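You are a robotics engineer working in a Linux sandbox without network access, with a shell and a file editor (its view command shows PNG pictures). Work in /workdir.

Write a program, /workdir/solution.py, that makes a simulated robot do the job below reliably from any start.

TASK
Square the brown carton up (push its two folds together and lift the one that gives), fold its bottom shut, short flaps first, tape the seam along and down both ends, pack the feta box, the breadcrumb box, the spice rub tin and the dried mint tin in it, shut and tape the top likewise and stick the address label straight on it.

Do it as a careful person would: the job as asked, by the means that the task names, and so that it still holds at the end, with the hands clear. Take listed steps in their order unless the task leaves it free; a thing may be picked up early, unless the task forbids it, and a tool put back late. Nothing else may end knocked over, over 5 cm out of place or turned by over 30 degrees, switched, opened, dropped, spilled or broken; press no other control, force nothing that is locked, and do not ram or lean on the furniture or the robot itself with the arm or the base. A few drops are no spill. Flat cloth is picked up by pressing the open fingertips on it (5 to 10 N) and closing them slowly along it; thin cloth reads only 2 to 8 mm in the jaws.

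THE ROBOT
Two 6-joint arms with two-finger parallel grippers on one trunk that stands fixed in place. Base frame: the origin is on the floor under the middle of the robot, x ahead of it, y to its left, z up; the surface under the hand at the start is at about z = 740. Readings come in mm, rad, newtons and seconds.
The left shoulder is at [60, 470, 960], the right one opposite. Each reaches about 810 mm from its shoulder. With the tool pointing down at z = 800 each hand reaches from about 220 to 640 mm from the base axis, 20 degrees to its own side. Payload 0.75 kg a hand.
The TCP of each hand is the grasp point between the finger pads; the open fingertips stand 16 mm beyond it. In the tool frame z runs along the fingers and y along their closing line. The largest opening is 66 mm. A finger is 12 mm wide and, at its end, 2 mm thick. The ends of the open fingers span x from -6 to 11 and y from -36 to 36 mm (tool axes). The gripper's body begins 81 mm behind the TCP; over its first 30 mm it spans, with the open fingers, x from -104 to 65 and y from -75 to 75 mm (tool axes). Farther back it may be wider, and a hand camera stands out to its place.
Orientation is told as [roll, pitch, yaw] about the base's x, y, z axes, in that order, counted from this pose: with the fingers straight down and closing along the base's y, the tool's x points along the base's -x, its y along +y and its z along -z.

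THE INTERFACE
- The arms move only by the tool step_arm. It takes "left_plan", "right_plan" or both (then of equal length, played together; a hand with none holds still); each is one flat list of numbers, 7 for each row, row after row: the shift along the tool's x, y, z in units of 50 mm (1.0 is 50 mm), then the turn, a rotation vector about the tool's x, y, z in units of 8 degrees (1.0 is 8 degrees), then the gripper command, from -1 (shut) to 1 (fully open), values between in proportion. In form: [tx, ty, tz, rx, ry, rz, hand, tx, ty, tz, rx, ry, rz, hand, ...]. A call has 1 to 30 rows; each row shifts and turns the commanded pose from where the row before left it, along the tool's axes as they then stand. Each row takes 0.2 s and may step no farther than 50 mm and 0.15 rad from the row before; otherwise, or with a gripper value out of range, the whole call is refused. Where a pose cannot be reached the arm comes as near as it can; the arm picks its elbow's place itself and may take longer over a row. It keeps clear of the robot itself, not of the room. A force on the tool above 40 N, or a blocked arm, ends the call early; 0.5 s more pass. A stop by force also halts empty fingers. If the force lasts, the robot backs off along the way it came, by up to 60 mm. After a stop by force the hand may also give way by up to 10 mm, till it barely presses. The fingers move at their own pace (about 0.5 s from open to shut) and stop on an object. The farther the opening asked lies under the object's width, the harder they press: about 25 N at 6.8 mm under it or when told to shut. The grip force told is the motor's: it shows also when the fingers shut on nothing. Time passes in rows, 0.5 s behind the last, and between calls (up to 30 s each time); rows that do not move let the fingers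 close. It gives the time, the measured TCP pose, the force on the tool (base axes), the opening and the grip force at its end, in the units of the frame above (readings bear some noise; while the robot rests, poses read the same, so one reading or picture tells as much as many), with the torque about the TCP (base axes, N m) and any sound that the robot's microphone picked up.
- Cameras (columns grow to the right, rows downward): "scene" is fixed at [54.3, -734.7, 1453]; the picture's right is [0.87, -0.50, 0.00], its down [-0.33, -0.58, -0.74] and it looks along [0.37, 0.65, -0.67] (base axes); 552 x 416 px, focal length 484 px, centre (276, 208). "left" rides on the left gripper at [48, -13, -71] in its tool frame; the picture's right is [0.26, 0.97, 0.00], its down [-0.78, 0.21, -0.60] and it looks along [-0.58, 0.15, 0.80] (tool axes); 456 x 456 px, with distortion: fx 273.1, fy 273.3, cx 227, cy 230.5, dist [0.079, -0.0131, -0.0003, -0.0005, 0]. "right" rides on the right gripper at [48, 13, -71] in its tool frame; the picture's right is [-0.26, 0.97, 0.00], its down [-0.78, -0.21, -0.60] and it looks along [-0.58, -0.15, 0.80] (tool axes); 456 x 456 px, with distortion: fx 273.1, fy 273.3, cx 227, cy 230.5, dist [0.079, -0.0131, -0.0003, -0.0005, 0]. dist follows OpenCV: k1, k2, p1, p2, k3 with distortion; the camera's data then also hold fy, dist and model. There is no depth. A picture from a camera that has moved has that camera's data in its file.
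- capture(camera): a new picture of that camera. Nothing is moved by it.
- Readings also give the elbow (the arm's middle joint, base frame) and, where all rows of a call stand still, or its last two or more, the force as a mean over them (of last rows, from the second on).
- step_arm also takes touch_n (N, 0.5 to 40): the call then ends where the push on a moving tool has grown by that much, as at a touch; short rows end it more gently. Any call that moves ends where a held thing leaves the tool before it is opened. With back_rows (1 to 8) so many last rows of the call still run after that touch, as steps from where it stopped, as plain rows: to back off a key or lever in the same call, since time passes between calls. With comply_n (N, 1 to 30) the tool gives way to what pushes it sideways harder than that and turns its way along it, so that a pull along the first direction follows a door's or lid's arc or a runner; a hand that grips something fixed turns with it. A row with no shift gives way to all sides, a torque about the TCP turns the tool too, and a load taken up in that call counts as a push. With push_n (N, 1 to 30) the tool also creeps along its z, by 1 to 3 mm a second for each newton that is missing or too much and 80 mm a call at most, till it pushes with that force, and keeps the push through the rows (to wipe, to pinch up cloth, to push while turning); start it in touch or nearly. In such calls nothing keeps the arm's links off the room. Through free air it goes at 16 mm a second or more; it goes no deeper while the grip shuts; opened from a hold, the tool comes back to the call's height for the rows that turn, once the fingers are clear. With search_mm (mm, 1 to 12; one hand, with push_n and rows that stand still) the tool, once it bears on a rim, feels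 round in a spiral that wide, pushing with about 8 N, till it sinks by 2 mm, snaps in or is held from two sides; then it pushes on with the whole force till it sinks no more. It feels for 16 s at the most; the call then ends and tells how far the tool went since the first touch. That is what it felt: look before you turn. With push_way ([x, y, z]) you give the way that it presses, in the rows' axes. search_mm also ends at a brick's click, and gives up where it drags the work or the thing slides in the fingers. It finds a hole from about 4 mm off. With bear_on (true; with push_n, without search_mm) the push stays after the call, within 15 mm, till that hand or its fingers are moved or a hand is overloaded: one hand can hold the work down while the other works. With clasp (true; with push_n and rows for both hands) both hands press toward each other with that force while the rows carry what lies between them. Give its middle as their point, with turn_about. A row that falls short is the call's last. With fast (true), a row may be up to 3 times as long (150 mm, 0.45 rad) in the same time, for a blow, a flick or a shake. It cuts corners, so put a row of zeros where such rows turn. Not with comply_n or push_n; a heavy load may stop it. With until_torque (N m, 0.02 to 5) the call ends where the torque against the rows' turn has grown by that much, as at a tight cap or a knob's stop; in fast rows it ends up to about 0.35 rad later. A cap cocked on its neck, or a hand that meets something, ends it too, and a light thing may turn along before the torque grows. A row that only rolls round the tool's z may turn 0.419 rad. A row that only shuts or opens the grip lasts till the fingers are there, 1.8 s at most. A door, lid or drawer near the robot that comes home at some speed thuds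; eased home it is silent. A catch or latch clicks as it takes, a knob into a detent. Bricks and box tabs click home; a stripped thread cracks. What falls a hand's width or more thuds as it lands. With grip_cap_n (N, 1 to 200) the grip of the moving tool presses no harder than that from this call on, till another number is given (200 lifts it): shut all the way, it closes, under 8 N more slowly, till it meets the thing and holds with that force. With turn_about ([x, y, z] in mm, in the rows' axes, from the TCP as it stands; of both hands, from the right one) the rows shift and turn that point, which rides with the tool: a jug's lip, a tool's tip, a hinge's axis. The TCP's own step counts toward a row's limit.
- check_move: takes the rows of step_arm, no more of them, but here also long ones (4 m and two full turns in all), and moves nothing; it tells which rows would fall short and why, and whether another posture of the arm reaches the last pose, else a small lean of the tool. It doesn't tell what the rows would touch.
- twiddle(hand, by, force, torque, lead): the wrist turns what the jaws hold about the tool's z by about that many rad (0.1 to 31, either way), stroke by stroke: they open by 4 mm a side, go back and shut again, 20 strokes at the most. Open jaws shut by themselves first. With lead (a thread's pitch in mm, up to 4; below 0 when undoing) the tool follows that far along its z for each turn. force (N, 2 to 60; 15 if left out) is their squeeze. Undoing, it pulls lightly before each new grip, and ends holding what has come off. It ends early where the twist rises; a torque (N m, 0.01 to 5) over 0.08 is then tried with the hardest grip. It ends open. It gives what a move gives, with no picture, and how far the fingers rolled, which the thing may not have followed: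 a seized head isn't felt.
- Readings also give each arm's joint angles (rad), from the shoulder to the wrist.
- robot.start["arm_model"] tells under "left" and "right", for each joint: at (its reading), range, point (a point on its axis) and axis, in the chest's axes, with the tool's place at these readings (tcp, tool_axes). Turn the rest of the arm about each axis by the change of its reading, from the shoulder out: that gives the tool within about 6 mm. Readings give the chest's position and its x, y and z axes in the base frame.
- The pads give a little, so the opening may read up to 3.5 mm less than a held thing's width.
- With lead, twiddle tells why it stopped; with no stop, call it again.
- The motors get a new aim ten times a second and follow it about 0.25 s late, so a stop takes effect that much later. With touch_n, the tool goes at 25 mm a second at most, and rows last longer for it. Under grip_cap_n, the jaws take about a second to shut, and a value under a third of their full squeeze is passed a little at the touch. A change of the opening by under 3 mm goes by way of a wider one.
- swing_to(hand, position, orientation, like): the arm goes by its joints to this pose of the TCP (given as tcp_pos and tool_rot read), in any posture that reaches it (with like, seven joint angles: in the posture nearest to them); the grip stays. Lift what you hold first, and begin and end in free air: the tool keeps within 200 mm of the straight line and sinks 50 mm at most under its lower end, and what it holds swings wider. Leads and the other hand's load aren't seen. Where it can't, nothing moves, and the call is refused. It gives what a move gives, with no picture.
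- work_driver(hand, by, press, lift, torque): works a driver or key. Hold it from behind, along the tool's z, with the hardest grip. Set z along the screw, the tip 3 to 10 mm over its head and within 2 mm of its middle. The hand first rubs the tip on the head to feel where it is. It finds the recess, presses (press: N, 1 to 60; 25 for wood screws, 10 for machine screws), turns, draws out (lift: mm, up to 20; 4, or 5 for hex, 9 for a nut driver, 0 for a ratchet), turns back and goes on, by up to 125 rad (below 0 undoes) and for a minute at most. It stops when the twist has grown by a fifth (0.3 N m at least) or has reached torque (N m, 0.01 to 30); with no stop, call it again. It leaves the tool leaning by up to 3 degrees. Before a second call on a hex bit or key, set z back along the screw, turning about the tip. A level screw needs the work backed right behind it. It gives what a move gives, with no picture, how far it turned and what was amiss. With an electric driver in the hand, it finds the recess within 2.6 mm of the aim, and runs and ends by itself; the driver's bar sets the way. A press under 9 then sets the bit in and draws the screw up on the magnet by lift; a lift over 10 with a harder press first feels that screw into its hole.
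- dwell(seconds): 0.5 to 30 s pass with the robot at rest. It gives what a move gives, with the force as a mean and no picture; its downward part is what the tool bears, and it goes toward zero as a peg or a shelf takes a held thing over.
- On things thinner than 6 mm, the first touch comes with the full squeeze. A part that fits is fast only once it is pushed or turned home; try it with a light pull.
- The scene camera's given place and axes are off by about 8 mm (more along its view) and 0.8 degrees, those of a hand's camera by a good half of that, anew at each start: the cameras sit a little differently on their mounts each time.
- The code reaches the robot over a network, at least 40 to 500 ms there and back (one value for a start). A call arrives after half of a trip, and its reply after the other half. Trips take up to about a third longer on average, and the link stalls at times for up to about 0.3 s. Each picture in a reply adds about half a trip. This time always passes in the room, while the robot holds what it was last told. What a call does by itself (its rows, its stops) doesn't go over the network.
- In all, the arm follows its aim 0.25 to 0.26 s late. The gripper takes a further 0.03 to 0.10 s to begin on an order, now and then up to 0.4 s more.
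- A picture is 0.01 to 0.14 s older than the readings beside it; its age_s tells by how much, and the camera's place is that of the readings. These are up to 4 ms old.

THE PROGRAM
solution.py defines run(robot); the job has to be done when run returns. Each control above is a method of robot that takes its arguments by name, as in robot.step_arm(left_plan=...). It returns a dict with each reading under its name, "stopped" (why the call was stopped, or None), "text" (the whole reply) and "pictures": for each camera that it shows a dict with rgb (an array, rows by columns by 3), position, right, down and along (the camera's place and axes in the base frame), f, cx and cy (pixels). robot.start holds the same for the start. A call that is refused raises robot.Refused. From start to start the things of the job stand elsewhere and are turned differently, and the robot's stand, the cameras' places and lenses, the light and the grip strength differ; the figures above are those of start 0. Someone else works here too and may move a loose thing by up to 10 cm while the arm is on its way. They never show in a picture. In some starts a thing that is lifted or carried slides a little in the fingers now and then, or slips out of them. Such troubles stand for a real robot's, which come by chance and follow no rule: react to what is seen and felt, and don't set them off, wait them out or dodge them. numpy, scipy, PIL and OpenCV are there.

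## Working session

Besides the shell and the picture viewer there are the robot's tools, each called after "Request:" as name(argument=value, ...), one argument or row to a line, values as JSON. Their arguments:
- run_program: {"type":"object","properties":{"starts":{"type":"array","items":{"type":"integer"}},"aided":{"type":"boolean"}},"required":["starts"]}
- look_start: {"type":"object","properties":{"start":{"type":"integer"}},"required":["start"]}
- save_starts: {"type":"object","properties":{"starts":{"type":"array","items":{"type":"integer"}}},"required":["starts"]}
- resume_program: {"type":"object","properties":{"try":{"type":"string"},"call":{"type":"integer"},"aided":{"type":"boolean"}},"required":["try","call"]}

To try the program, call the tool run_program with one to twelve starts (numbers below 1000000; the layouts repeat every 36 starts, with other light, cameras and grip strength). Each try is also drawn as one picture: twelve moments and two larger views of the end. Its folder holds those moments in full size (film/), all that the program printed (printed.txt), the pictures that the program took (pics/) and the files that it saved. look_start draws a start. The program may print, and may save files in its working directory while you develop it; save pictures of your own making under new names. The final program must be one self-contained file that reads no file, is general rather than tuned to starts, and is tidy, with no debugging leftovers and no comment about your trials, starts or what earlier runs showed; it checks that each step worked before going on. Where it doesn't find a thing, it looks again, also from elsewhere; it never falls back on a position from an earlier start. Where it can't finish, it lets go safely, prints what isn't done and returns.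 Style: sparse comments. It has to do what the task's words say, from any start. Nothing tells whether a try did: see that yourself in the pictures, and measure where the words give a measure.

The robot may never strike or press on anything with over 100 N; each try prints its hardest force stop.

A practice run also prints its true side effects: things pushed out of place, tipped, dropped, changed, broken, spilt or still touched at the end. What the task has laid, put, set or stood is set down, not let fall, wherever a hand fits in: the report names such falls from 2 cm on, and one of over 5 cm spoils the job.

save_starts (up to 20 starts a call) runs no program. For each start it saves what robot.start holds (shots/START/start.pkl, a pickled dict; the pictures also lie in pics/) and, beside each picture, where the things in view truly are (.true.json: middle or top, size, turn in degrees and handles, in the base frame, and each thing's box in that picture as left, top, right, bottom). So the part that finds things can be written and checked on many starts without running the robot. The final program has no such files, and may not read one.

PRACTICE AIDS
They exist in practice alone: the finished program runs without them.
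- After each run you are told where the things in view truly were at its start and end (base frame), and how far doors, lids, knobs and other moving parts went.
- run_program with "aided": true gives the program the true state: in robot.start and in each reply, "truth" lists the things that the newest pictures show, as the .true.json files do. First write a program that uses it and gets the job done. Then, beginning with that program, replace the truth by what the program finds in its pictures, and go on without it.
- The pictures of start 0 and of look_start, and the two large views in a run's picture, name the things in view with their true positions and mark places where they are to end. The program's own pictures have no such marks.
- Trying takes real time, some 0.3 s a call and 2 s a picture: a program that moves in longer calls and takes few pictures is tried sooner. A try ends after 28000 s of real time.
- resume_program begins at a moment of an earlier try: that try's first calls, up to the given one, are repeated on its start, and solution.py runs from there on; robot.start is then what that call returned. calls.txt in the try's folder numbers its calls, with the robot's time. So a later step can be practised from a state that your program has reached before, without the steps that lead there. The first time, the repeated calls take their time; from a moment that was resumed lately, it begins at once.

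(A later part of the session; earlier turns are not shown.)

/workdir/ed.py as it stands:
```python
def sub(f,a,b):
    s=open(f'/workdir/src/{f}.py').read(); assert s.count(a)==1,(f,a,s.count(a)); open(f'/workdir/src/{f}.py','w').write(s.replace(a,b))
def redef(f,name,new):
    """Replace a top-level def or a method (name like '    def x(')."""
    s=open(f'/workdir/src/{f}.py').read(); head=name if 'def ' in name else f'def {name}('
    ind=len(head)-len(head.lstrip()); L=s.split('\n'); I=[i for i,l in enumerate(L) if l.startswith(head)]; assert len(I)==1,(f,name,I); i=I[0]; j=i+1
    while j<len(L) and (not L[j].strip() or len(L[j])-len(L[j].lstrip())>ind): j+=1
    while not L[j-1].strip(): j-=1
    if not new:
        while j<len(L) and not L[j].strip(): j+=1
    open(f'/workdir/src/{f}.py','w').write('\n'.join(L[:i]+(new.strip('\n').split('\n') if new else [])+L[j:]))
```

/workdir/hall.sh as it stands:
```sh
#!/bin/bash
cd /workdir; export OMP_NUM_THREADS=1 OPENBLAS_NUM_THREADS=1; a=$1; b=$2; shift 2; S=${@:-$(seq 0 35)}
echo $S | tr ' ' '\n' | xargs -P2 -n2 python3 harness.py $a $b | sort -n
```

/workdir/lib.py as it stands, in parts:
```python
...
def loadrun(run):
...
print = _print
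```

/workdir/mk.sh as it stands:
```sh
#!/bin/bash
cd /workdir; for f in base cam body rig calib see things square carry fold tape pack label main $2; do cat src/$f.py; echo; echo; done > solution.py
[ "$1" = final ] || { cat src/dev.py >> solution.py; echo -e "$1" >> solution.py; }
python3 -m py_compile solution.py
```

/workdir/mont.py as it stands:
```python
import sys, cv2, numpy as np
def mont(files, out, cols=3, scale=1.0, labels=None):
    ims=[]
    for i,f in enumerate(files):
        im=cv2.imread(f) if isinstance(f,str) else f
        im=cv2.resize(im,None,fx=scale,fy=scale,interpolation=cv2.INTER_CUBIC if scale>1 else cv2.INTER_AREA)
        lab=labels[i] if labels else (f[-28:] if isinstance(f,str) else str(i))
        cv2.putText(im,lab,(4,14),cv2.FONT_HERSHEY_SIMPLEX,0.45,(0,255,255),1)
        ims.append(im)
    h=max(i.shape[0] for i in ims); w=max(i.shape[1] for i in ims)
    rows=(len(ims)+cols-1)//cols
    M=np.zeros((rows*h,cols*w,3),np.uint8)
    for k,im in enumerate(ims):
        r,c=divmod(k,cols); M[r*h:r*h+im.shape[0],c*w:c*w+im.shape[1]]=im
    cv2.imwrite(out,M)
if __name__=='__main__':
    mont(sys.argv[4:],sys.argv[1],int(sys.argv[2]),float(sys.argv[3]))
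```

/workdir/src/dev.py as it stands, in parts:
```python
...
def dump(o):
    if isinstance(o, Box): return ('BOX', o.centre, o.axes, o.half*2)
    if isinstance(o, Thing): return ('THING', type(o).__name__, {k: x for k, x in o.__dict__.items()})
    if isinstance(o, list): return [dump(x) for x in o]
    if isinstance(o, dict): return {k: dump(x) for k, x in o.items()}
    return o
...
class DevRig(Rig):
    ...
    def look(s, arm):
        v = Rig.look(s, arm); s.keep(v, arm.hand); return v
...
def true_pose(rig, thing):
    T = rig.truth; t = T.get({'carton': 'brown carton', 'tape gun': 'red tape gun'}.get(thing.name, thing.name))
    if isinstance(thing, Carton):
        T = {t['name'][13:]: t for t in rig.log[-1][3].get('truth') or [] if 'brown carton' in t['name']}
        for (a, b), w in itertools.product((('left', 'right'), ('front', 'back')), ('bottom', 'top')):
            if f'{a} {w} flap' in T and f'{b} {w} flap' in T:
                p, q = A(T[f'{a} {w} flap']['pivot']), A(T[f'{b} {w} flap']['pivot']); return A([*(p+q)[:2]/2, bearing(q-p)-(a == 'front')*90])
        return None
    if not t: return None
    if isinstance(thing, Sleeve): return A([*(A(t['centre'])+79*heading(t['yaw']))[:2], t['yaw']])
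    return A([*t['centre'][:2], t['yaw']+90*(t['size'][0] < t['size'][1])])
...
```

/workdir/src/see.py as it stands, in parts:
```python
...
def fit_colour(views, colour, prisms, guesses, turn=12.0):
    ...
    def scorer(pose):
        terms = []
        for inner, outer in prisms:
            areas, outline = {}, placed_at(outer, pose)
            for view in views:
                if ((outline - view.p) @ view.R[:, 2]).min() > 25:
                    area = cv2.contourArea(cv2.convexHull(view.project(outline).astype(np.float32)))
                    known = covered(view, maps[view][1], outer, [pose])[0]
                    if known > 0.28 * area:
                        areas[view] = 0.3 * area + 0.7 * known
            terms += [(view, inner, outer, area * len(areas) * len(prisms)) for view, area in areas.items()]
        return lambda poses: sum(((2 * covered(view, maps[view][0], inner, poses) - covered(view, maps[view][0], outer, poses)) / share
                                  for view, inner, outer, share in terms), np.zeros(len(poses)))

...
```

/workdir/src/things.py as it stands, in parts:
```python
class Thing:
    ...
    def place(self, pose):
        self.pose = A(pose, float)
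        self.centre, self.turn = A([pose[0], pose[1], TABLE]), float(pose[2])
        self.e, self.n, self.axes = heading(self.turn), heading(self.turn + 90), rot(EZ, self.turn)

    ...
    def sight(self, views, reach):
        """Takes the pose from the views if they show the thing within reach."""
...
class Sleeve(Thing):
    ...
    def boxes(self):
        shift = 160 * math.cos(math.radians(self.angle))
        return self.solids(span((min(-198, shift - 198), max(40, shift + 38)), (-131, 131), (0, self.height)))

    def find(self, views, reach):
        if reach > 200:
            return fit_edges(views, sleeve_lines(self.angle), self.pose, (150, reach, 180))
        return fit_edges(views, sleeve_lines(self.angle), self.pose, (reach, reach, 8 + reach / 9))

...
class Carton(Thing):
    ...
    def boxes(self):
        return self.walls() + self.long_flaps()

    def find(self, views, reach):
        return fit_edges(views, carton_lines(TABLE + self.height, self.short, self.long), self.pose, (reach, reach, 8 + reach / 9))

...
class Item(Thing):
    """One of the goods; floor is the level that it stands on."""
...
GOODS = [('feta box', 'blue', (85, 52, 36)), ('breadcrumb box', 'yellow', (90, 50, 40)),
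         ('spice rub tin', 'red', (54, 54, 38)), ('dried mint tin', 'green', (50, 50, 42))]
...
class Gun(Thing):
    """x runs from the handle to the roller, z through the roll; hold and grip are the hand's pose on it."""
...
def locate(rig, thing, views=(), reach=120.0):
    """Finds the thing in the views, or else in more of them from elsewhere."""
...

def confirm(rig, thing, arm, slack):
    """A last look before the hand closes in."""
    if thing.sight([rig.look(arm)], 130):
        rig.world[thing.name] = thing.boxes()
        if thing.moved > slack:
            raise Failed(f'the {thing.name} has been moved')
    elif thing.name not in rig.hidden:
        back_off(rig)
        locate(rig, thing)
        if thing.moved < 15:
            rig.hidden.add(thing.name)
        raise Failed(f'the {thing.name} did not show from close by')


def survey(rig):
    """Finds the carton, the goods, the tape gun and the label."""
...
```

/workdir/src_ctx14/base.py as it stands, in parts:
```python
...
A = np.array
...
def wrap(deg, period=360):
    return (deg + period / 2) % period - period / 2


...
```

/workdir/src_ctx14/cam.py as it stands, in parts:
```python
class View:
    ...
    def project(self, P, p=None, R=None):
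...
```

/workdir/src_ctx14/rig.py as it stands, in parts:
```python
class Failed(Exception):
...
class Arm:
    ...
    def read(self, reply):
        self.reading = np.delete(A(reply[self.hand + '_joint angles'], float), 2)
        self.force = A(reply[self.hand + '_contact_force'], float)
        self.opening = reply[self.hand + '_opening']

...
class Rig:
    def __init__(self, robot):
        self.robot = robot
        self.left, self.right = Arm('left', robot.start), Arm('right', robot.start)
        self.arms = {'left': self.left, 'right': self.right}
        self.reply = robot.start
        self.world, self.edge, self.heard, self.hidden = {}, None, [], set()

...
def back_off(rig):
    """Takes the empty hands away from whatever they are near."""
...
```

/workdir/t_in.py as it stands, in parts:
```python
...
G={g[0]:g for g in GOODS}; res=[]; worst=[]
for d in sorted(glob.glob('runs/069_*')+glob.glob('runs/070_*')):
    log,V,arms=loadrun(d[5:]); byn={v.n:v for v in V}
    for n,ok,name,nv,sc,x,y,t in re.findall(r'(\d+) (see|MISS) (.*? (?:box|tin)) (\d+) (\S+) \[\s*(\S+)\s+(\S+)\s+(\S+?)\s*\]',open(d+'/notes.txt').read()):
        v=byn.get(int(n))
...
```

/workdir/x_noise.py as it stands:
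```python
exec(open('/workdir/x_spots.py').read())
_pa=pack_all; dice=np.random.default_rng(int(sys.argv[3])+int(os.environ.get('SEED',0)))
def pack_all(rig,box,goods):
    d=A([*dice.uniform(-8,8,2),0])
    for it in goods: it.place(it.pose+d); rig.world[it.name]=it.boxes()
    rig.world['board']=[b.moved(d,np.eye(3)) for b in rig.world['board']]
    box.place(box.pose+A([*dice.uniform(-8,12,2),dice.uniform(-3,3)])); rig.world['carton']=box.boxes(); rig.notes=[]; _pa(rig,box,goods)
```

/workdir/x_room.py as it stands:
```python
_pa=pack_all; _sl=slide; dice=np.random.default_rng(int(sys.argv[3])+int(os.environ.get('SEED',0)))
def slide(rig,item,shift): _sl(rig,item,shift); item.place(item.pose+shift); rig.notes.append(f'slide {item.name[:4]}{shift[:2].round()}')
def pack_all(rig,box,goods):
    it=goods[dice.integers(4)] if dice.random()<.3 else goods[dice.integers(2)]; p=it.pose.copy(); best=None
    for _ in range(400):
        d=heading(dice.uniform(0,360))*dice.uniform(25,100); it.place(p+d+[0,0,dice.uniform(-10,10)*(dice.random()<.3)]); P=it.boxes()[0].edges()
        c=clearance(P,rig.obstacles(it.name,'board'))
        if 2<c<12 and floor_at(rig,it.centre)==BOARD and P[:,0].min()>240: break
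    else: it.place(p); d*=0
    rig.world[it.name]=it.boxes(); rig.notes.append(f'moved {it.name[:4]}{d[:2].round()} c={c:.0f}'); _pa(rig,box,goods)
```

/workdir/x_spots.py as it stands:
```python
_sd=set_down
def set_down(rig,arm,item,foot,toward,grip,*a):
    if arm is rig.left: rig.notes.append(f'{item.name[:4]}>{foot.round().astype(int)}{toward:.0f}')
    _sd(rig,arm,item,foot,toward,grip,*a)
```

View /workdir/v/a.png

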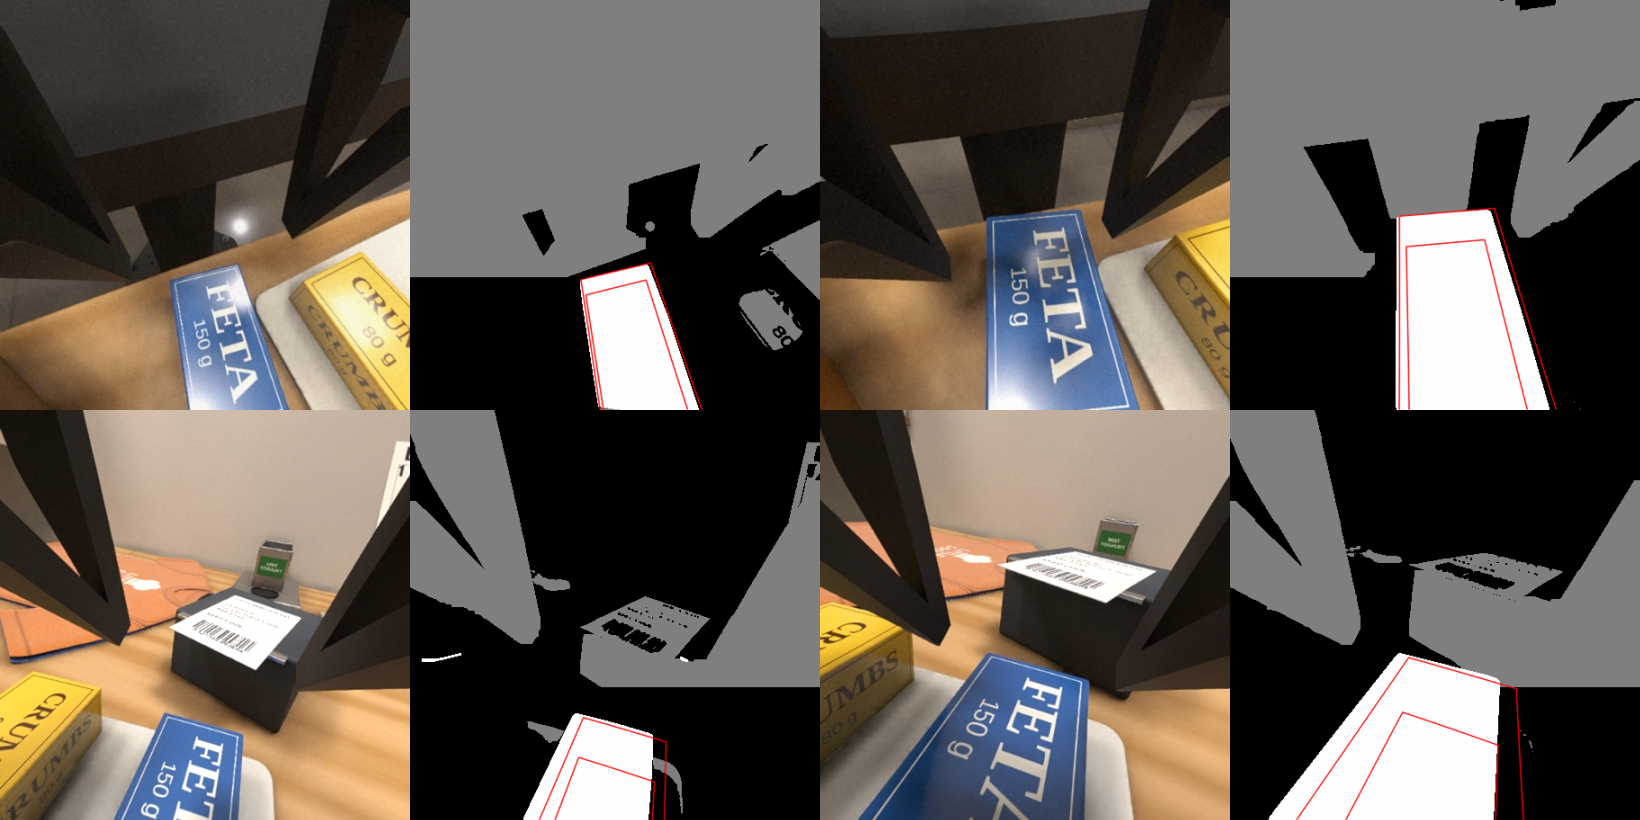

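```bash
cd /workdir; grep -n "confirm(\|hidden" src/*.py | grep -v dev; cat > t_close.py <<'EOF'
from lib import *
import re
G={g[0]:g for g in GOODS}; out=[]
for d in sorted(glob.glob('runs/069_*')+glob.glob('runs/070_*')):
    log,V,arms=loadrun(d[5:]); byn={v.n:v for v in V}
    for n,ok,name,nv in re.findall(r'(\d+) (see|MISS) (.*? (?:box|tin|gun)) (\d+) ',open(d+'/notes.txt').read()):
        v=byn.get(int(n)); tn='red tape gun' if 'gun' in name else name
        if not v or nv!='1' or tn not in v.truth or v.who!=['confirm']: continue
        T=v.truth[tn]
        if 'gun' in name: it=Gun()
        else: it=Item(*G[name]); it.floor=T['centre'][2]-T['size'][2]/2
        t=A([*T['centre'][:2],T['yaw']+90*(T['size'][0]<T['size'][1])]); it.place(t+[3,-3,2]); p,s=it.find([v],130)
        out.append((d[-3:],n,name[:4],round(float(s),2),round(math.dist(p[:2],t[:2])+abs(math.radians(wrap(p[2]-t[2],it.period)))*it.half)))
pickle.dump(out,open(f'/tmp/close_{sys.argv[1]}.pkl','wb')); print(len(out),np.mean([o[3] for o in out]),np.mean([o[4] for o in out]),sorted(out,key=lambda o:o[3])[:10],sorted(out,key=lambda o:-o[4])[:8])
EOF
python3 t_close.py old
python3 - <<'EOF'
from ed import *
sub('see',"area = cv2.contourArea(cv2.convexHull(view.project(outline).astype(np.float32)))","area = cv2.contourArea(cv2.convexHull(view.project(outline).clip(-90, view.w + 90).astype(np.float32)))")
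redef('things','confirm','''def confirm(rig, thing, arm, slack):
    """A last look before the hand closes in; where that has misled before, the look from afar counts."""
    pose = thing.pose
    if thing.sight([rig.look(arm)], 130) and thing.moved < slack:
        rig.world[thing.name] = thing.boxes()
    elif any(math.dist(pose[:2], place) < 15 for place in rig.misleading):
        thing.place(pose)
    else:
        rig.world[thing.name] = thing.boxes()
        back_off(rig)
        locate(rig, thing)
        if math.dist(pose[:2], thing.pose[:2]) < 10 and abs(wrap(pose[2] - thing.turn, thing.period)) < 10:
            rig.misleading.append(pose[:2])
        raise Failed(f'the {thing.name} does not show where it was')
''')
sub('rig',"self.world, self.edge, self.heard, self.hidden = {}, None, [], set()","self.world, self.edge, self.heard, self.misleading = {}, None, [], []")
EOF
python3 t_close.py new
```

```text
src/pack.py:9:        confirm(rig, item, arm, slack)
src/rig.py:194:        self.world, self.edge, self.heard, self.hidden = {}, None, [], set()
src/tape.py:32:    confirm(rig, gun, right, 30)
src/tape.py:35:    confirm(rig, gun, right, 14)
src/things.py:312:def confirm(rig, thing, arm, slack):
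src/things.py:318:    elif thing.name not in rig.hidden:
src/things.py:322:            rig.hidden.add(thing.name)
415 0.8796867469879518 5.63132530120482 [('130', '362', 'spic', 0.0, 4), ('143', '423', 'drie', 0.0, 4), ('138', '320', 'brea', 0.0, 6), ('167', '276', 'feta', 0.0, 6), ('168', '343', 'spic', 0.0, 4), ('175', '315', 'brea', 0.0, 6), ('138', '277', 'feta', 0.39, 66), ('138', '262', 'feta', 0.53, 23), ('138', '279', 'feta', 0.65, 17), ('115', '278', 'brea', 0.7, 2)] [('138', '277', 'feta', 0.39, 66), ('138', '262', 'feta', 0.53, 23), ('167', '157', 'tape', 0.95, 19), ('167', '503', 'tape', 0.95, 19), ('167', '162', 'tape', 0.83, 18), ('167', '508', 'tape', 0.84, 18), ('138', '279', 'feta', 0.65, 17), ('167', '35', 'tape', 0.97, 17)]
415 0.8926506024096386 5.440963855421686 [('130', '362', 'spic', 0.0, 4), ('167', '276', 'feta', 0.0, 6), ('143', '423', 'drie', 0.4, 7), ('138', '320', 'brea', 0.54, 8), ('168', '343', 'spic', 0.65, 2), ('147', '374', 'spic', 0.7, 4), ('130', '440', 'drie', 0.72, 5), ('130', '399', 'spic', 0.73, 5), ('121', '341', 'spic', 0.74, 2), ('175', '315', 'brea', 0.74, 9)] [('167', '157', 'tape', 0.95, 19), ('167', '503', 'tape', 0.95, 19), ('167', '162', 'tape', 0.84, 18), ('167', '508', 'tape', 0.85, 18), ('167', '35', 'tape', 0.97, 17), ('138', '296', 'feta', 0.8, 16), ('167', '40', 'tape', 0.89, 16), ('138', '171', 'tape', 0.96, 13)]
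```

```bash
cd /workdir; ./mk.sh 'LAST=7; RESUME="/workdir/runs/070_start142/ck_300.pkl"; STEP={6:exp71}' exp71; sed -i 's/^_pa=pack_all; _sl=slide;/_pa=pack_all; _sl=shove;/; s/^def slide(rig,item,shift): _sl(rig,item,shift);/def shove(rig,item,start,shift,f): _sl(rig,item,start,shift,f);/' x_room.py
```

```text
(no output)
```

Request:
resume_program(
  try="070_start142",
  call=300,
  aided=true,
)

```text
start 142: the program ran to its end; ended at 671 s after 42 calls; force stops 0; side effects: none; picture: runs/072_start142/film.png
truly, at the start (base frame, mm): brown carton middle [409.0, -137.0, 742.0], turned -103.0 degrees; feta box middle [322.0, 155.0, 766.0], turned 6.0 degrees; brown carton inside top [366.0, -127.0, 823.0], turned -103.0 degrees; breadcrumb box middle [332.0, 59.0, 768.0], turned 6.0 degrees; spice rub tin middle [431.0, 166.0, 767.0], turned -84.0 degrees; dried mint tin middle [441.0, 70.0, 769.0], turned -84.0 degrees; address label middle [573.0, 34.0, 815.0], turned -85.0 degrees; goods board middle [375.0, 112.0, 744.0], turned -84.0 degrees; brown carton left bottom flap middle [332.0, -83.0, 748.0], turned to 0.0 degrees (shut 90.0, open 0.0); brown carton front bottom flap middle [320.0, -116.0, 742.0], turned to 0.0 degrees (shut 90.0, open 0.0); brown carton left wall middle [417.0, -103.0, 748.0], turned to 2.0 degrees (shut 90.0, open 0.0); brown carton back bottom flap middle [284.0, -272.0, 751.0], turned to 0.0 degrees (shut 90.0, open 0.0); brown carton back wall middle [373.0, -293.0, 751.0], turned to 178.0 degrees (shut 90.0, open 0.0); label feeder middle [599.0, 36.0, 777.0], turned -85.0 degrees; brown carton left top flap middle [502.0, -123.0, 748.0], turned to 0.0 degrees (shut 90.0, open 0.0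); brown carton front top flap middle [498.0, -158.0, 742.0], turned to 0.0 degrees (shut 90.0, open 0.0)
truly, at the end (base frame, mm): brown carton middle [450.0, -169.0, 792.0], turned -54.0 degrees; feta box middle [357.0, -243.0, 762.0], turned 38.0 degrees; brown carton inside top [384.0, -218.0, 748.0], turned -54.0 degrees; breadcrumb box middle [332.0, 59.0, 768.0], turned 6.0 degrees; spice rub tin middle [432.0, 166.0, 767.0], turned -84.0 degrees; dried mint tin middle [441.0, 70.0, 769.0], turned -84.0 degrees; address label middle [573.0, 34.0, 815.0], turned -85.0 degrees; brown carton right top flap middle [455.0, -313.0, 880.0], turned to 0.0 degrees (shut 90.0, open 0.0); brown carton back top flap middle [295.0, -287.0, 869.0], turned to -49.8 degrees (shut 90.0, open 0.0); brown carton right wall middle [454.0, -313.0, 792.0], turned to 89.0 degrees (shut 90.0, open 0.0); brown carton back wall middle [320.0, -268.0, 792.0], turned to 91.0 degrees (shut 90.0, open 0.0); brown carton left top flap middle [316.0, -125.0, 880.0], turned to -0.0 degrees (shut 90.0, open 0.0); brown carton front top flap middle [478.0, -149.0, 865.0], turned to -56.9 degrees (shut 90.0, open 0.0); brown carton right bottom flap middle [430.0, -280.0, 746.0], turned to 89.9 degrees (shut 90.0, open 0.0); brown carton back bottom flap middle [353.0, -244.0, 742.0], turned to 90.1 degrees (shut 90.0, open 0.0); brown carton left wall middle [316.0, -125.0, 792.0], turned to 89.0 degrees (shut 90.0, open 0.0)
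truly, parts that move: brown carton left bottom flap turns from 90 (shut) to 0 (open) degrees: 0 at the start, 0 to 89.9 on the way, 89.9 at the end; brown carton front bottom flap turns from 90 (shut) to 0 (open) degrees: 0 at the start, 0 to 90.2 on the way, 90.2 at the end; brown carton left wall turns from 90 (shut) to 0 (open) degrees: 2 at the start, 2 to 89 on the way, 89 at the end; brown carton back bottom flap turns from 90 (shut) to 0 (open) degrees: 0 at the start, 0 to 90.1 on the way, 90.1 at the end; brown carton back wall turns from 90 (shut) to 0 (open) degrees: 178 at the start, 91 to 178 on the way, 91 at the end; brown carton left top flap turns from 90 (shut) to 0 (open) degrees: 0 at the start, 0 to 0 on the way, -0 at the end; brown carton front top flap turns from 90 (shut) to 0 (open) degrees: 0 at the start, -56.9 to 0 on the way, -56.9 at the end; brown carton back top flap turns from 90 (shut) to 0 (open) degrees: -49.8 at the start, -49.8 to -49.8 on the way, -49.8 at the end
[36. 52. 85.] [267.17 -27.77  -7.88]
True
```

```bash
cd /workdir; cut -c1-130 runs/072_start142/notes.txt | head -24; X=x_noise.py ./hall.sh 6 7 | cut -c1-200
```

```text
304 see feta box 2 0.59 [267. -28.  -8.] mv=0 err=-2,-2,-2.9
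[36. 52. 85.] [267.17 -27.77  -7.88]
311 see feta box 2 0.70 [328. -32. -11.] mv=0 err=-3,-1,-5.9
314 see feta box 1 0.84 [333. -34.  -6.] mv=9 err=2,-3,-0.6
318 see feta box 1 0.88 [328. -32.  -5.] mv=5 err=-3,-1,-0.2
True
D6@340/668s
340 back_off
0 EXC t=580 p=34 cpu=7 feta>[275 -60 740]135
1 EXC t=545 p=32 cpu=4 feta>[300  15 740]45
2 EXC t=539 p=32 cpu=7
3 EXC t=560 p=34 cpu=6 feta>[300  15 740]90
4 EXC t=558 p=34 cpu=5 feta>[300  15 740]45
5 EXC t=542 p=32 cpu=4 feta>[300  15 740]45
6 EXC t=544 p=32 cpu=4 feta>[300  15 740]45
7 EXC t=543 p=32 cpu=4 feta>[300  15 740]45
8 EXC t=562 p=34 cpu=6 feta>[300  15 740]0
9 EXC t=577 p=34 cpu=8 feta>[275 -90 740]135
10 EXC t=558 p=34 cpu=6 feta>[300   0 740]0
11 EXC t=595 p=36 cpu=10 feta>[275 -90 740]135
12 EXC t=560 p=34 cpu=6 feta>[300  15 740]45
13 EXC t=546 p=32 cpu=4 feta>[339  15 740]90
14 EXC t=574 p=34 cpu=6 feta>[300 -15 740]180
15 EXC t=560 p=34 cpu=10
16 EXC t=558 p=34 cpu=15
17 EXC t=566 p=34 cpu=6 feta>[364  15 740]0
18 EXC t=566 p=34 cpu=7 feta>[300 -30 740]180
19 EXC t=541 p=32 cpu=4 feta>[300   0 740]0
20 EXC t=545 p=32 cpu=4 feta>[300  15 740]45
21 EXC t=545 p=32 cpu=4 feta>[300  15 740]0
22 EXC t=540 p=32 cpu=4 feta>[300  15 740]45
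23 EXC t=543 p=32 cpu=4 feta>[300  15 740]0
24 EXC t=546 p=32 cpu=4 feta>[300   0 740]90
25 EXC t=542 p=32 cpu=4 feta>[300  15 740]45
26 EXC t=568 p=34 cpu=6 feta>[275 -30 740]180
27 EXC t=540 p=32 cpu=4 feta>[300  15 740]45
28 EXC t=567 p=34 cpu=7 feta>[300 -15 740]0
29 EXC t=515 p=31 cpu=7
30 EXC t=572 p=34 cpu=8 feta>[314 -45 740]135
31 EXC t=546 p=32 cpu=4 feta>[300  15 740]45
32 EXC t=546 p=32 cpu=3 feta>[300  15 740]45
33 EXC t=552 p=32 cpu=3 feta>[300  15 740]45
34 EXC t=570 p=34 cpu=6 feta>[275 -45 740]0
35 EXC t=562 p=34 cpu=7 feta>[275 -75 740]270Traceback (most recent call last):
  File "/workdir/src/pack.py", line 132, in pack
    if put_in(rig, box, item, *place):
       ~~~~~~^^^^^^^^^^^^^^^^^^^^^^^^
  File "/workdir/src/pack.py", line 105, in put_in
    if item.shows_in(rig.look(rig.right)):
       ~~~~~~~~~~~~~^^^^^^^^^^^^^^^^^^^^^
  File "/workdir/src/things.py", line 159, in shows_in
    return (view.sample(1.0 * tint(view, self.colour), points) > 0).mean() > 0.12
            ^^^^^^^^^^^
AttributeError: 'int' object has no attribute 'sample'
Traceback (most recent call last):
  File "/workdir/src/pack.py", line 132, in pack
    if put_in(rig, box, item, *place):
       ~~~~~~^^^^^^^^^^^^^^^^^^^^^^^^
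  File "/workdir/src/pack.py", line 105, in put_in
    if item.shows_in(rig.look(rig.right)):
       ~~~~~~~~~~~~~^^^^^^^^^^^^^^^^^^^^^
  File "/workdir/src/things.py", line 159, in shows_in
    return (view.sample(1.0 * tint(view, self.colour), points) > 0).mean() > 0.12
            ^^^^^^^^^^^
AttributeError: 'int' object has no attribute 'sample'
Traceback (most recent call last):
  File "/workdir/src/pack.py", line 132, in pack
    if put_in(rig, box, item, *place):
       ~~~~~~^^^^^^^^^^^^^^^^^^^^^^^^
  File "/workdir/src/pack.py", line 105, in put_in
    if item.shows_in(rig.look(rig.right)):
       ~~~~~~~~~~~~~^^^^^^^^^^^^^^^^^^^^^
  File "/workdir/src/things.py", line 159, in shows_in
    return (view.sample(1.0 * tint(view, self.colour), points) > 0).mean() > 0.12
            ^^^^^^^^^^^
AttributeError: 'int' object has no attribute 'sample'
Traceback (most recent call last):
  File "/workdir/src/pack.py", line 132, in pack
    if put_in(rig, box, item, *place):
       ~~~~~~^^^^^^^^^^^^^^^^^^^^^^^^
  File "/workdir/src/pack.py", line 105, in put_in
    if item.shows_in(rig.look(rig.right)):
       ~~~~~~~~~~~~~^^^^^^^^^^^^^^^^^^^^^
  File "/workdir/src/things.py", line 159, in shows_in
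    return (view.sample(1.0 * tint(view, self.colour), points) > 0).mean() > 0.12
            ^^^^^^^^^^^
AttributeError: 'int' object has no attribute 'sample'
Traceback (most recent call last):
  File "/workdir/src/pack.py", line 132, in pack
    if put_in(rig, box, item, *place):
       ~~~~~~^^^^^^^^^^^^^^^^^^^^^^^^
  File "/workdir/src/pack.py", line 105, in put_in
    if item.shows_in(rig.look(rig.right)):
       ~~~~~~~~~~~~~^^^^^^^^^^^^^^^^^^^^^
  File "/workdir/src/things.py", line 159, in shows_in
    return (view.sample(1.0 * tint(view, self.colour), points) > 0).mean() > 0.12
            ^^^^^^^^^^^
AttributeError: 'int' object has no attribute 'sample'
Traceback (most recent call last):
  File "/workdir/src/pack.py", line 132, in pack
    if put_in(rig, box, item, *place):
       ~~~~~~^^^^^^^^^^^^^^^^^^^^^^^^
  File "/workdir/src/pack.py", line 105, in put_in
    if item.shows_in(rig.look(rig.right)):
       ~~~~~~~~~~~~~^^^^^^^^^^^^^^^^^^^^^
  File "/workdir/src/things.py", line 159, in shows_in
    return (view.sample(1.0 * tint(view, self.colour), points) > 0).mean() > 0.12
            ^^^^^^^^^^^
AttributeError: 'int' object has no attribute 'sample'
Traceback (most recent call last):
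  File "/workdir/src/pack.py", line 132, in pack
    if put_in(rig, box, item, *place):
       ~~~~~~^^^^^^^^^^^^^^^^^^^^^^^^
  File "/workdir/src/pack.py", line 105, in put_in
    if item.shows_in(rig.look(rig.right)):
       ~~~~~~~~~~~~~^^^^^^^^^^^^^^^^^^^^^
  File "/workdir/src/things.py", line 159, in shows_in
    return (view.sample(1.0 * tint(view, self.colour), points) > 0).mean() > 0.12
            ^^^^^^^^^^^
AttributeError: 'int' object has no attribute 'sample'
Traceback (most recent call last):
  File "/workdir/src/pack.py", line 132, in pack
    if put_in(rig, box, item, *place):
       ~~~~~~^^^^^^^^^^^^^^^^^^^^^^^^
  File "/workdir/src/pack.py", line 105, in put_in
    if item.shows_in(rig.look(rig.right)):
       ~~~~~~~~~~~~~^^^^^^^^^^^^^^^^^^^^^
  File "/workdir/src/things.py", line 159, in shows_in
    return (view.sample(1.0 * tint(view, self.colour), points) > 0).mean() > 0.12
            ^^^^^^^^^^^
AttributeError: 'int' object has no attribute 'sample'
Traceback (most recent call last):
  File "/workdir/src/pack.py", line 132, in pack
    if put_in(rig, box, item, *place):
       ~~~~~~^^^^^^^^^^^^^^^^^^^^^^^^
  File "/workdir/src/pack.py", line 105, in put_in
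    if item.shows_in(rig.look(rig.right)):
       ~~~~~~~~~~~~~^^^^^^^^^^^^^^^^^^^^^
  File "/workdir/src/things.py", line 159, in shows_in
    return (view.sample(1.0 * tint(view, self.colour), points) > 0).mean() > 0.12
            ^^^^^^^^^^^
AttributeError: 'int' object has no attribute 'sample'
Traceback (most recent call last):
  File "/workdir/src/pack.py", line 132, in pack
    if put_in(rig, box, item, *place):
       ~~~~~~^^^^^^^^^^^^^^^^^^^^^^^^
  File "/workdir/src/pack.py", line 105, in put_in
    if item.shows_in(rig.look(rig.right)):
       ~~~~~~~~~~~~~^^^^^^^^^^^^^^^^^^^^^
  File "/workdir/src/things.py", line 159, in shows_in
    return (view.sample(1.0 * tint(view, self.colour), points) > 0).mean() > 0.12
            ^^^^^^^^^^^
AttributeError: 'int' object has no attribute 'sample'
Traceback (most recent call last):
  File "/workdir/src/pack.py", line 132, in pack
    if put_in(rig, box, item, *place):
       ~~~~~~^^^^^^^^^^^^^^^^^^^^^^^^
  File "/workdir/src/pack.py", line 105, in put_in
    if item.shows_in(rig.look(rig.right)):
       ~~~~~~~~~~~~~^^^^^^^^^^^^^^^^^^^^^
  File "/workdir/src/things.py", line 159, in shows_in
    return (view.sample(1.0 * tint(view, self.colour), points) > 0).mean() > 0.12
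            ^^^^^^^^^^^
AttributeError: 'int' object has no attribute 'sample'
Traceback (most recent call last):
  File "/workdir/src/pack.py", line 132, in pack
    if put_in(rig, box, item, *place):
       ~~~~~~^^^^^^^^^^^^^^^^^^^^^^^^
  File "/workdir/src/pack.py", line 105, in put_in
    if item.shows_in(rig.look(rig.right)):
       ~~~~~~~~~~~~~^^^^^^^^^^^^^^^^^^^^^
  File "/workdir/src/things.py", line 159, in shows_in
    return (view.sample(1.0 * tint(view, self.colour), points) > 0).mean() > 0.12
            ^^^^^^^^^^^
AttributeError: 'int' object has no attribute 'sample'
Traceback (most recent call last):
  File "/workdir/src/pack.py", line 132, in pack
    if put_in(rig, box, item, *place):
       ~~~~~~^^^^^^^^^^^^^^^^^^^^^^^^
  File "/workdir/src/pack.py", line 105, in put_in
    if item.shows_in(rig.look(rig.right)):
       ~~~~~~~~~~~~~^^^^^^^^^^^^^^^^^^^^^
  File "/workdir/src/things.py", line 159, in shows_in
    return (view.sample(1.0 * tint(view, self.colour), points) > 0).mean() > 0.12
            ^^^^^^^^^^^
AttributeError: 'int' object has no attribute 'sample'
Traceback (most recent call last):
  File "/workdir/src/pack.py", line 132, in pack
    if put_in(rig, box, item, *place):
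       ~~~~~~^^^^^^^^^^^^^^^^^^^^^^^^
  File "/workdir/src/pack.py", line 105, in put_in
    if item.shows_in(rig.look(rig.right)):
       ~~~~~~~~~~~~~^^^^^^^^^^^^^^^^^^^^^
  File "/workdir/src/things.py", line 159, in shows_in
    return (view.sample(1.0 * tint(view, self.colour), points) > 0).mean() > 0.12
            ^^^^^^^^^^^
AttributeError: 'int' object has no attribute 'sample'
Traceback (most recent call last):
  File "/workdir/src/pack.py", line 132, in pack
    if put_in(rig, box, item, *place):
       ~~~~~~^^^^^^^^^^^^^^^^^^^^^^^^
  File "/workdir/src/pack.py", line 105, in put_in
    if item.shows_in(rig.look(rig.right)):
       ~~~~~~~~~~~~~^^^^^^^^^^^^^^^^^^^^^
  File "/workdir/src/things.py", line 159, in shows_in
    return (view.sample(1.0 * tint(view, self.colour), points) > 0).mean() > 0.12
            ^^^^^^^^^^^
AttributeError: 'int' object has no attribute 'sample'
Traceback (most recent call last):
  File "/workdir/src/pack.py", line 132, in pack
    if put_in(rig, box, item, *place):
       ~~~~~~^^^^^^^^^^^^^^^^^^^^^^^^
  File "/workdir/src/pack.py", line 105, in put_in
    if item.shows_in(rig.look(rig.right)):
       ~~~~~~~~~~~~~^^^^^^^^^^^^^^^^^^^^^
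  File "/workdir/src/things.py", line 159, in shows_in
    return (view.sample(1.0 * tint(view, self.colour), points) > 0).mean() > 0.12
            ^^^^^^^^^^^
AttributeError: 'int' object has no attribute 'sample'
Traceback (most recent call last):
  File "/workdir/src/pack.py", line 132, in pack
    if put_in(rig, box, item, *place):
       ~~~~~~^^^^^^^^^^^^^^^^^^^^^^^^
  File "/workdir/src/pack.py", line 105, in put_in
    if item.shows_in(rig.look(rig.right)):
       ~~~~~~~~~~~~~^^^^^^^^^^^^^^^^^^^^^
  File "/workdir/src/things.py", line 159, in shows_in
    return (view.sample(1.0 * tint(view, self.colour), points) > 0).mean() > 0.12
            ^^^^^^^^^^^
AttributeError: 'int' object has no attribute 'sample'
Traceback (most recent call last):
  File "/workdir/src/pack.py", line 132, in pack
    if put_in(rig, box, item, *place):
       ~~~~~~^^^^^^^^^^^^^^^^^^^^^^^^
  File "/workdir/src/pack.py", line 105, in put_in
    if item.shows_in(rig.look(rig.right)):
       ~~~~~~~~~~~~~^^^^^^^^^^^^^^^^^^^^^
  File "/workdir/src/things.py", line 159, in shows_in
    return (view.sample(1.0 * tint(view, self.colour), points) > 0).mean() > 0.12
            ^^^^^^^^^^^
AttributeError: 'int' object has no attribute 'sample'
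Traceback (most recent call last):
  File "/workdir/src/pack.py", line 132, in pack
    if put_in(rig, box, item, *place):
       ~~~~~~^^^^^^^^^^^^^^^^^^^^^^^^
  File "/workdir/src/pack.py", line 105, in put_in
    if item.shows_in(rig.look(rig.right)):
       ~~~~~~~~~~~~~^^^^^^^^^^^^^^^^^^^^^
  File "/workdir/src/things.py", line 159, in shows_in
    return (view.sample(1.0 * tint(view, self.colour), points) > 0).mean() > 0.12
            ^^^^^^^^^^^
AttributeError: 'int' object has no attribute 'sample'
Traceback (most recent call last):
  File "/workdir/src/pack.py", line 132, in pack
    if put_in(rig, box, item, *place):
       ~~~~~~^^^^^^^^^^^^^^^^^^^^^^^^
  File "/workdir/src/pack.py", line 105, in put_in
    if item.shows_in(rig.look(rig.right)):
       ~~~~~~~~~~~~~^^^^^^^^^^^^^^^^^^^^^
  File "/workdir/src/things.py", line 159, in shows_in
    return (view.sample(1.0 * tint(view, self.colour), points) > 0).mean() > 0.12
            ^^^^^^^^^^^
AttributeError: 'int' object has no attribute 'sample'
Traceback (most recent call last):
  File "/workdir/src/pack.py", line 132, in pack
    if put_in(rig, box, item, *place):
       ~~~~~~^^^^^^^^^^^^^^^^^^^^^^^^
  File "/workdir/src/pack.py", line 105, in put_in
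    if item.shows_in(rig.look(rig.right)):
       ~~~~~~~~~~~~~^^^^^^^^^^^^^^^^^^^^^
  File "/workdir/src/things.py", line 159, in shows_in
    return (view.sample(1.0 * tint(view, self.colour), points) > 0).mean() > 0.12
            ^^^^^^^^^^^
AttributeError: 'int' object has no attribute 'sample'
Traceback (most recent call last):
  File "/workdir/src/pack.py", line 132, in pack
    if put_in(rig, box, item, *place):
       ~~~~~~^^^^^^^^^^^^^^^^^^^^^^^^
  File "/workdir/src/pack.py", line 105, in put_in
    if item.shows_in(rig.look(rig.right)):
       ~~~~~~~~~~~~~^^^^^^^^^^^^^^^^^^^^^
  File "/workdir/src/things.py", line 159, in shows_in
    return (view.sample(1.0 * tint(view, self.colour), points) > 0).mean() > 0.12
            ^^^^^^^^^^^
AttributeError: 'int' object has no attribute 'sample'
Traceback (most recent call last):
  File "/workdir/src/pack.py", line 132, in pack
    if put_in(rig, box, item, *place):
       ~~~~~~^^^^^^^^^^^^^^^^^^^^^^^^
  File "/workdir/src/pack.py", line 105, in put_in
    if item.shows_in(rig.look(rig.right)):
       ~~~~~~~~~~~~~^^^^^^^^^^^^^^^^^^^^^
  File "/workdir/src/things.py", line 159, in shows_in
    return (view.sample(1.0 * tint(view, self.colour), points) > 0).mean() > 0.12
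            ^^^^^^^^^^^
AttributeError: 'int' object has no attribute 'sample'
Traceback (most recent call last):
  File "/workdir/src/pack.py", line 132, in pack
    if put_in(rig, box, item, *place):
       ~~~~~~^^^^^^^^^^^^^^^^^^^^^^^^
  File "/workdir/src/pack.py", line 105, in put_in
    if item.shows_in(rig.look(rig.right)):
       ~~~~~~~~~~~~~^^^^^^^^^^^^^^^^^^^^^
  File "/workdir/src/things.py", line 159, in shows_in
    return (view.sample(1.0 * tint(view, self.colour), points) > 0).mean() > 0.12
            ^^^^^^^^^^^
AttributeError: 'int' object has no attribute 'sample'
Traceback (most recent call last):
  File "/workdir/src/pack.py", line 132, in pack
    if put_in(rig, box, item, *place):
       ~~~~~~^^^^^^^^^^^^^^^^^^^^^^^^
  File "/workdir/src/pack.py", line 105, in put_in
    if item.shows_in(rig.look(rig.right)):
       ~~~~~~~~~~~~~^^^^^^^^^^^^^^^^^^^^^
  File "/workdir/src/things.py", line 159, in shows_in
    return (view.sample(1.0 * tint(view, self.colour), points) > 0).mean() > 0.12
            ^^^^^^^^^^^
AttributeError: 'int' object has no attribute 'sample'
Traceback (most recent call last):
  File "/workdir/src/pack.py", line 132, in pack
    if put_in(rig, box, item, *place):
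       ~~~~~~^^^^^^^^^^^^^^^^^^^^^^^^
  File "/workdir/src/pack.py", line 105, in put_in
    if item.shows_in(rig.look(rig.right)):
       ~~~~~~~~~~~~~^^^^^^^^^^^^^^^^^^^^^
  File "/workdir/src/things.py", line 159, in shows_in
    return (view.sample(1.0 * tint(view, self.colour), points) > 0).mean() > 0.12
            ^^^^^^^^^^^
AttributeError: 'int' object has no attribute 'sample'
Traceback (most recent call last):
  File "/workdir/src/pack.py", line 132, in pack
    if put_in(rig, box, item, *place):
       ~~~~~~^^^^^^^^^^^^^^^^^^^^^^^^
  File "/workdir/src/pack.py", line 105, in put_in
    if item.shows_in(rig.look(rig.right)):
       ~~~~~~~~~~~~~^^^^^^^^^^^^^^^^^^^^^
  File "/workdir/src/things.py", line 159, in shows_in
    return (view.sample(1.0 * tint(view, self.colour), points) > 0).mean() > 0.12
            ^^^^^^^^^^^
AttributeError: 'int' object has no attribute 'sample'
Traceback (most recent call last):
  File "/workdir/src/pack.py", line 132, in pack
    if put_in(rig, box, item, *place):
       ~~~~~~^^^^^^^^^^^^^^^^^^^^^^^^
  File "/workdir/src/pack.py", line 105, in put_in
    if item.shows_in(rig.look(rig.right)):
       ~~~~~~~~~~~~~^^^^^^^^^^^^^^^^^^^^^
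  File "/workdir/src/things.py", line 159, in shows_in
    return (view.sample(1.0 * tint(view, self.colour), points) > 0).mean() > 0.12
            ^^^^^^^^^^^
AttributeError: 'int' object has no attribute 'sample'
Traceback (most recent call last):
  File "/workdir/src/pack.py", line 132, in pack
    if put_in(rig, box, item, *place):
       ~~~~~~^^^^^^^^^^^^^^^^^^^^^^^^
  File "/workdir/src/pack.py", line 105, in put_in
    if item.shows_in(rig.look(rig.right)):
       ~~~~~~~~~~~~~^^^^^^^^^^^^^^^^^^^^^
  File "/workdir/src/things.py", line 159, in shows_in
    return (view.sample(1.0 * tint(view, self.colour), points) > 0).mean() > 0.12
            ^^^^^^^^^^^
AttributeError: 'int' object has no attribute 'sample'
Traceback (most recent call last):
  File "/workdir/src/pack.py", line 132, in pack
    if put_in(rig, box, item, *place):
       ~~~~~~^^^^^^^^^^^^^^^^^^^^^^^^
  File "/workdir/src/pack.py", line 105, in put_in
    if item.shows_in(rig.look(rig.right)):
       ~~~~~~~~~~~~~^^^^^^^^^^^^^^^^^^^^^
  File "/workdir/src/things.py", line 159, in shows_in
    return (view.sample(1.0 * tint(view, self.colour), points) > 0).mean() > 0.12
            ^^^^^^^^^^^
AttributeError: 'int' object has no attribute 'sample'
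Traceback (most recent call last):
  File "/workdir/src/pack.py", line 186, in pack_all
    item = next((item for item in rest if next_move(rig, item, *place_for(box, item, packed))), None)
  File "/workdir/src/pack.py", line 186, in <genexpr>
    item = next((item for item in rest if next_move(rig, item, *place_for(box, item, packed))), None)
                                          ~~~~~~~~~^^^^^^^^^^^^^^^^^^^^^^^^^^^^^^^^^^^^^^^^^^
  File "/workdir/src/pack.py", line 88, in next_move
    there, (end, _) = best_hold(left, spot, [(end, take[1]) for end in ends], 70)
           ^^^^^^^^
TypeError: cannot unpack non-iterable NoneType object
Traceback (most recent call last):
  File "/workdir/src/pack.py", line 132, in pack
    if put_in(rig, box, item, *place):
       ~~~~~~^^^^^^^^^^^^^^^^^^^^^^^^
  File "/workdir/src/pack.py", line 105, in put_in
    if item.shows_in(rig.look(rig.right)):
       ~~~~~~~~~~~~~^^^^^^^^^^^^^^^^^^^^^
  File "/workdir/src/things.py", line 159, in shows_in
    return (view.sample(1.0 * tint(view, self.colour), points) > 0).mean() > 0.12
            ^^^^^^^^^^^
AttributeError: 'int' object has no attribute 'sample'
Traceback (most recent call last):
  File "/workdir/src/pack.py", line 132, in pack
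    if put_in(rig, box, item, *place):
       ~~~~~~^^^^^^^^^^^^^^^^^^^^^^^^
  File "/workdir/src/pack.py", line 105, in put_in
    if item.shows_in(rig.look(rig.right)):
       ~~~~~~~~~~~~~^^^^^^^^^^^^^^^^^^^^^
  File "/workdir/src/things.py", line 159, in shows_in
    return (view.sample(1.0 * tint(view, self.colour), points) > 0).mean() > 0.12
            ^^^^^^^^^^^
AttributeError: 'int' object has no attribute 'sample'
Traceback (most recent call last):
  File "/workdir/src/pack.py", line 132, in pack
    if put_in(rig, box, item, *place):
       ~~~~~~^^^^^^^^^^^^^^^^^^^^^^^^
  File "/workdir/src/pack.py", line 105, in put_in
    if item.shows_in(rig.look(rig.right)):
       ~~~~~~~~~~~~~^^^^^^^^^^^^^^^^^^^^^
  File "/workdir/src/things.py", line 159, in shows_in
    return (view.sample(1.0 * tint(view, self.colour), points) > 0).mean() > 0.12
            ^^^^^^^^^^^
AttributeError: 'int' object has no attribute 'sample'
Traceback (most recent call last):
  File "/workdir/src/pack.py", line 132, in pack
    if put_in(rig, box, item, *place):
       ~~~~~~^^^^^^^^^^^^^^^^^^^^^^^^
  File "/workdir/src/pack.py", line 105, in put_in
    if item.shows_in(rig.look(rig.right)):
       ~~~~~~~~~~~~~^^^^^^^^^^^^^^^^^^^^^
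  File "/workdir/src/things.py", line 159, in shows_in
    return (view.sample(1.0 * tint(view, self.colour), points) > 0).mean() > 0.12
            ^^^^^^^^^^^
AttributeError: 'int' object has no attribute 'sample'
Traceback (most recent call last):
  File "/workdir/src/pack.py", line 132, in pack
    if put_in(rig, box, item, *place):
       ~~~~~~^^^^^^^^^^^^^^^^^^^^^^^^
  File "/workdir/src/pack.py", line 105, in put_in
    if item.shows_in(rig.look(rig.right)):
       ~~~~~~~~~~~~~^^^^^^^^^^^^^^^^^^^^^
  File "/workdir/src/things.py", line 159, in shows_in
    return (view.sample(1.0 * tint(view, self.colour), points) > 0).mean() > 0.12
            ^^^^^^^^^^^
AttributeError: 'int' object has no attribute 'sample'
```

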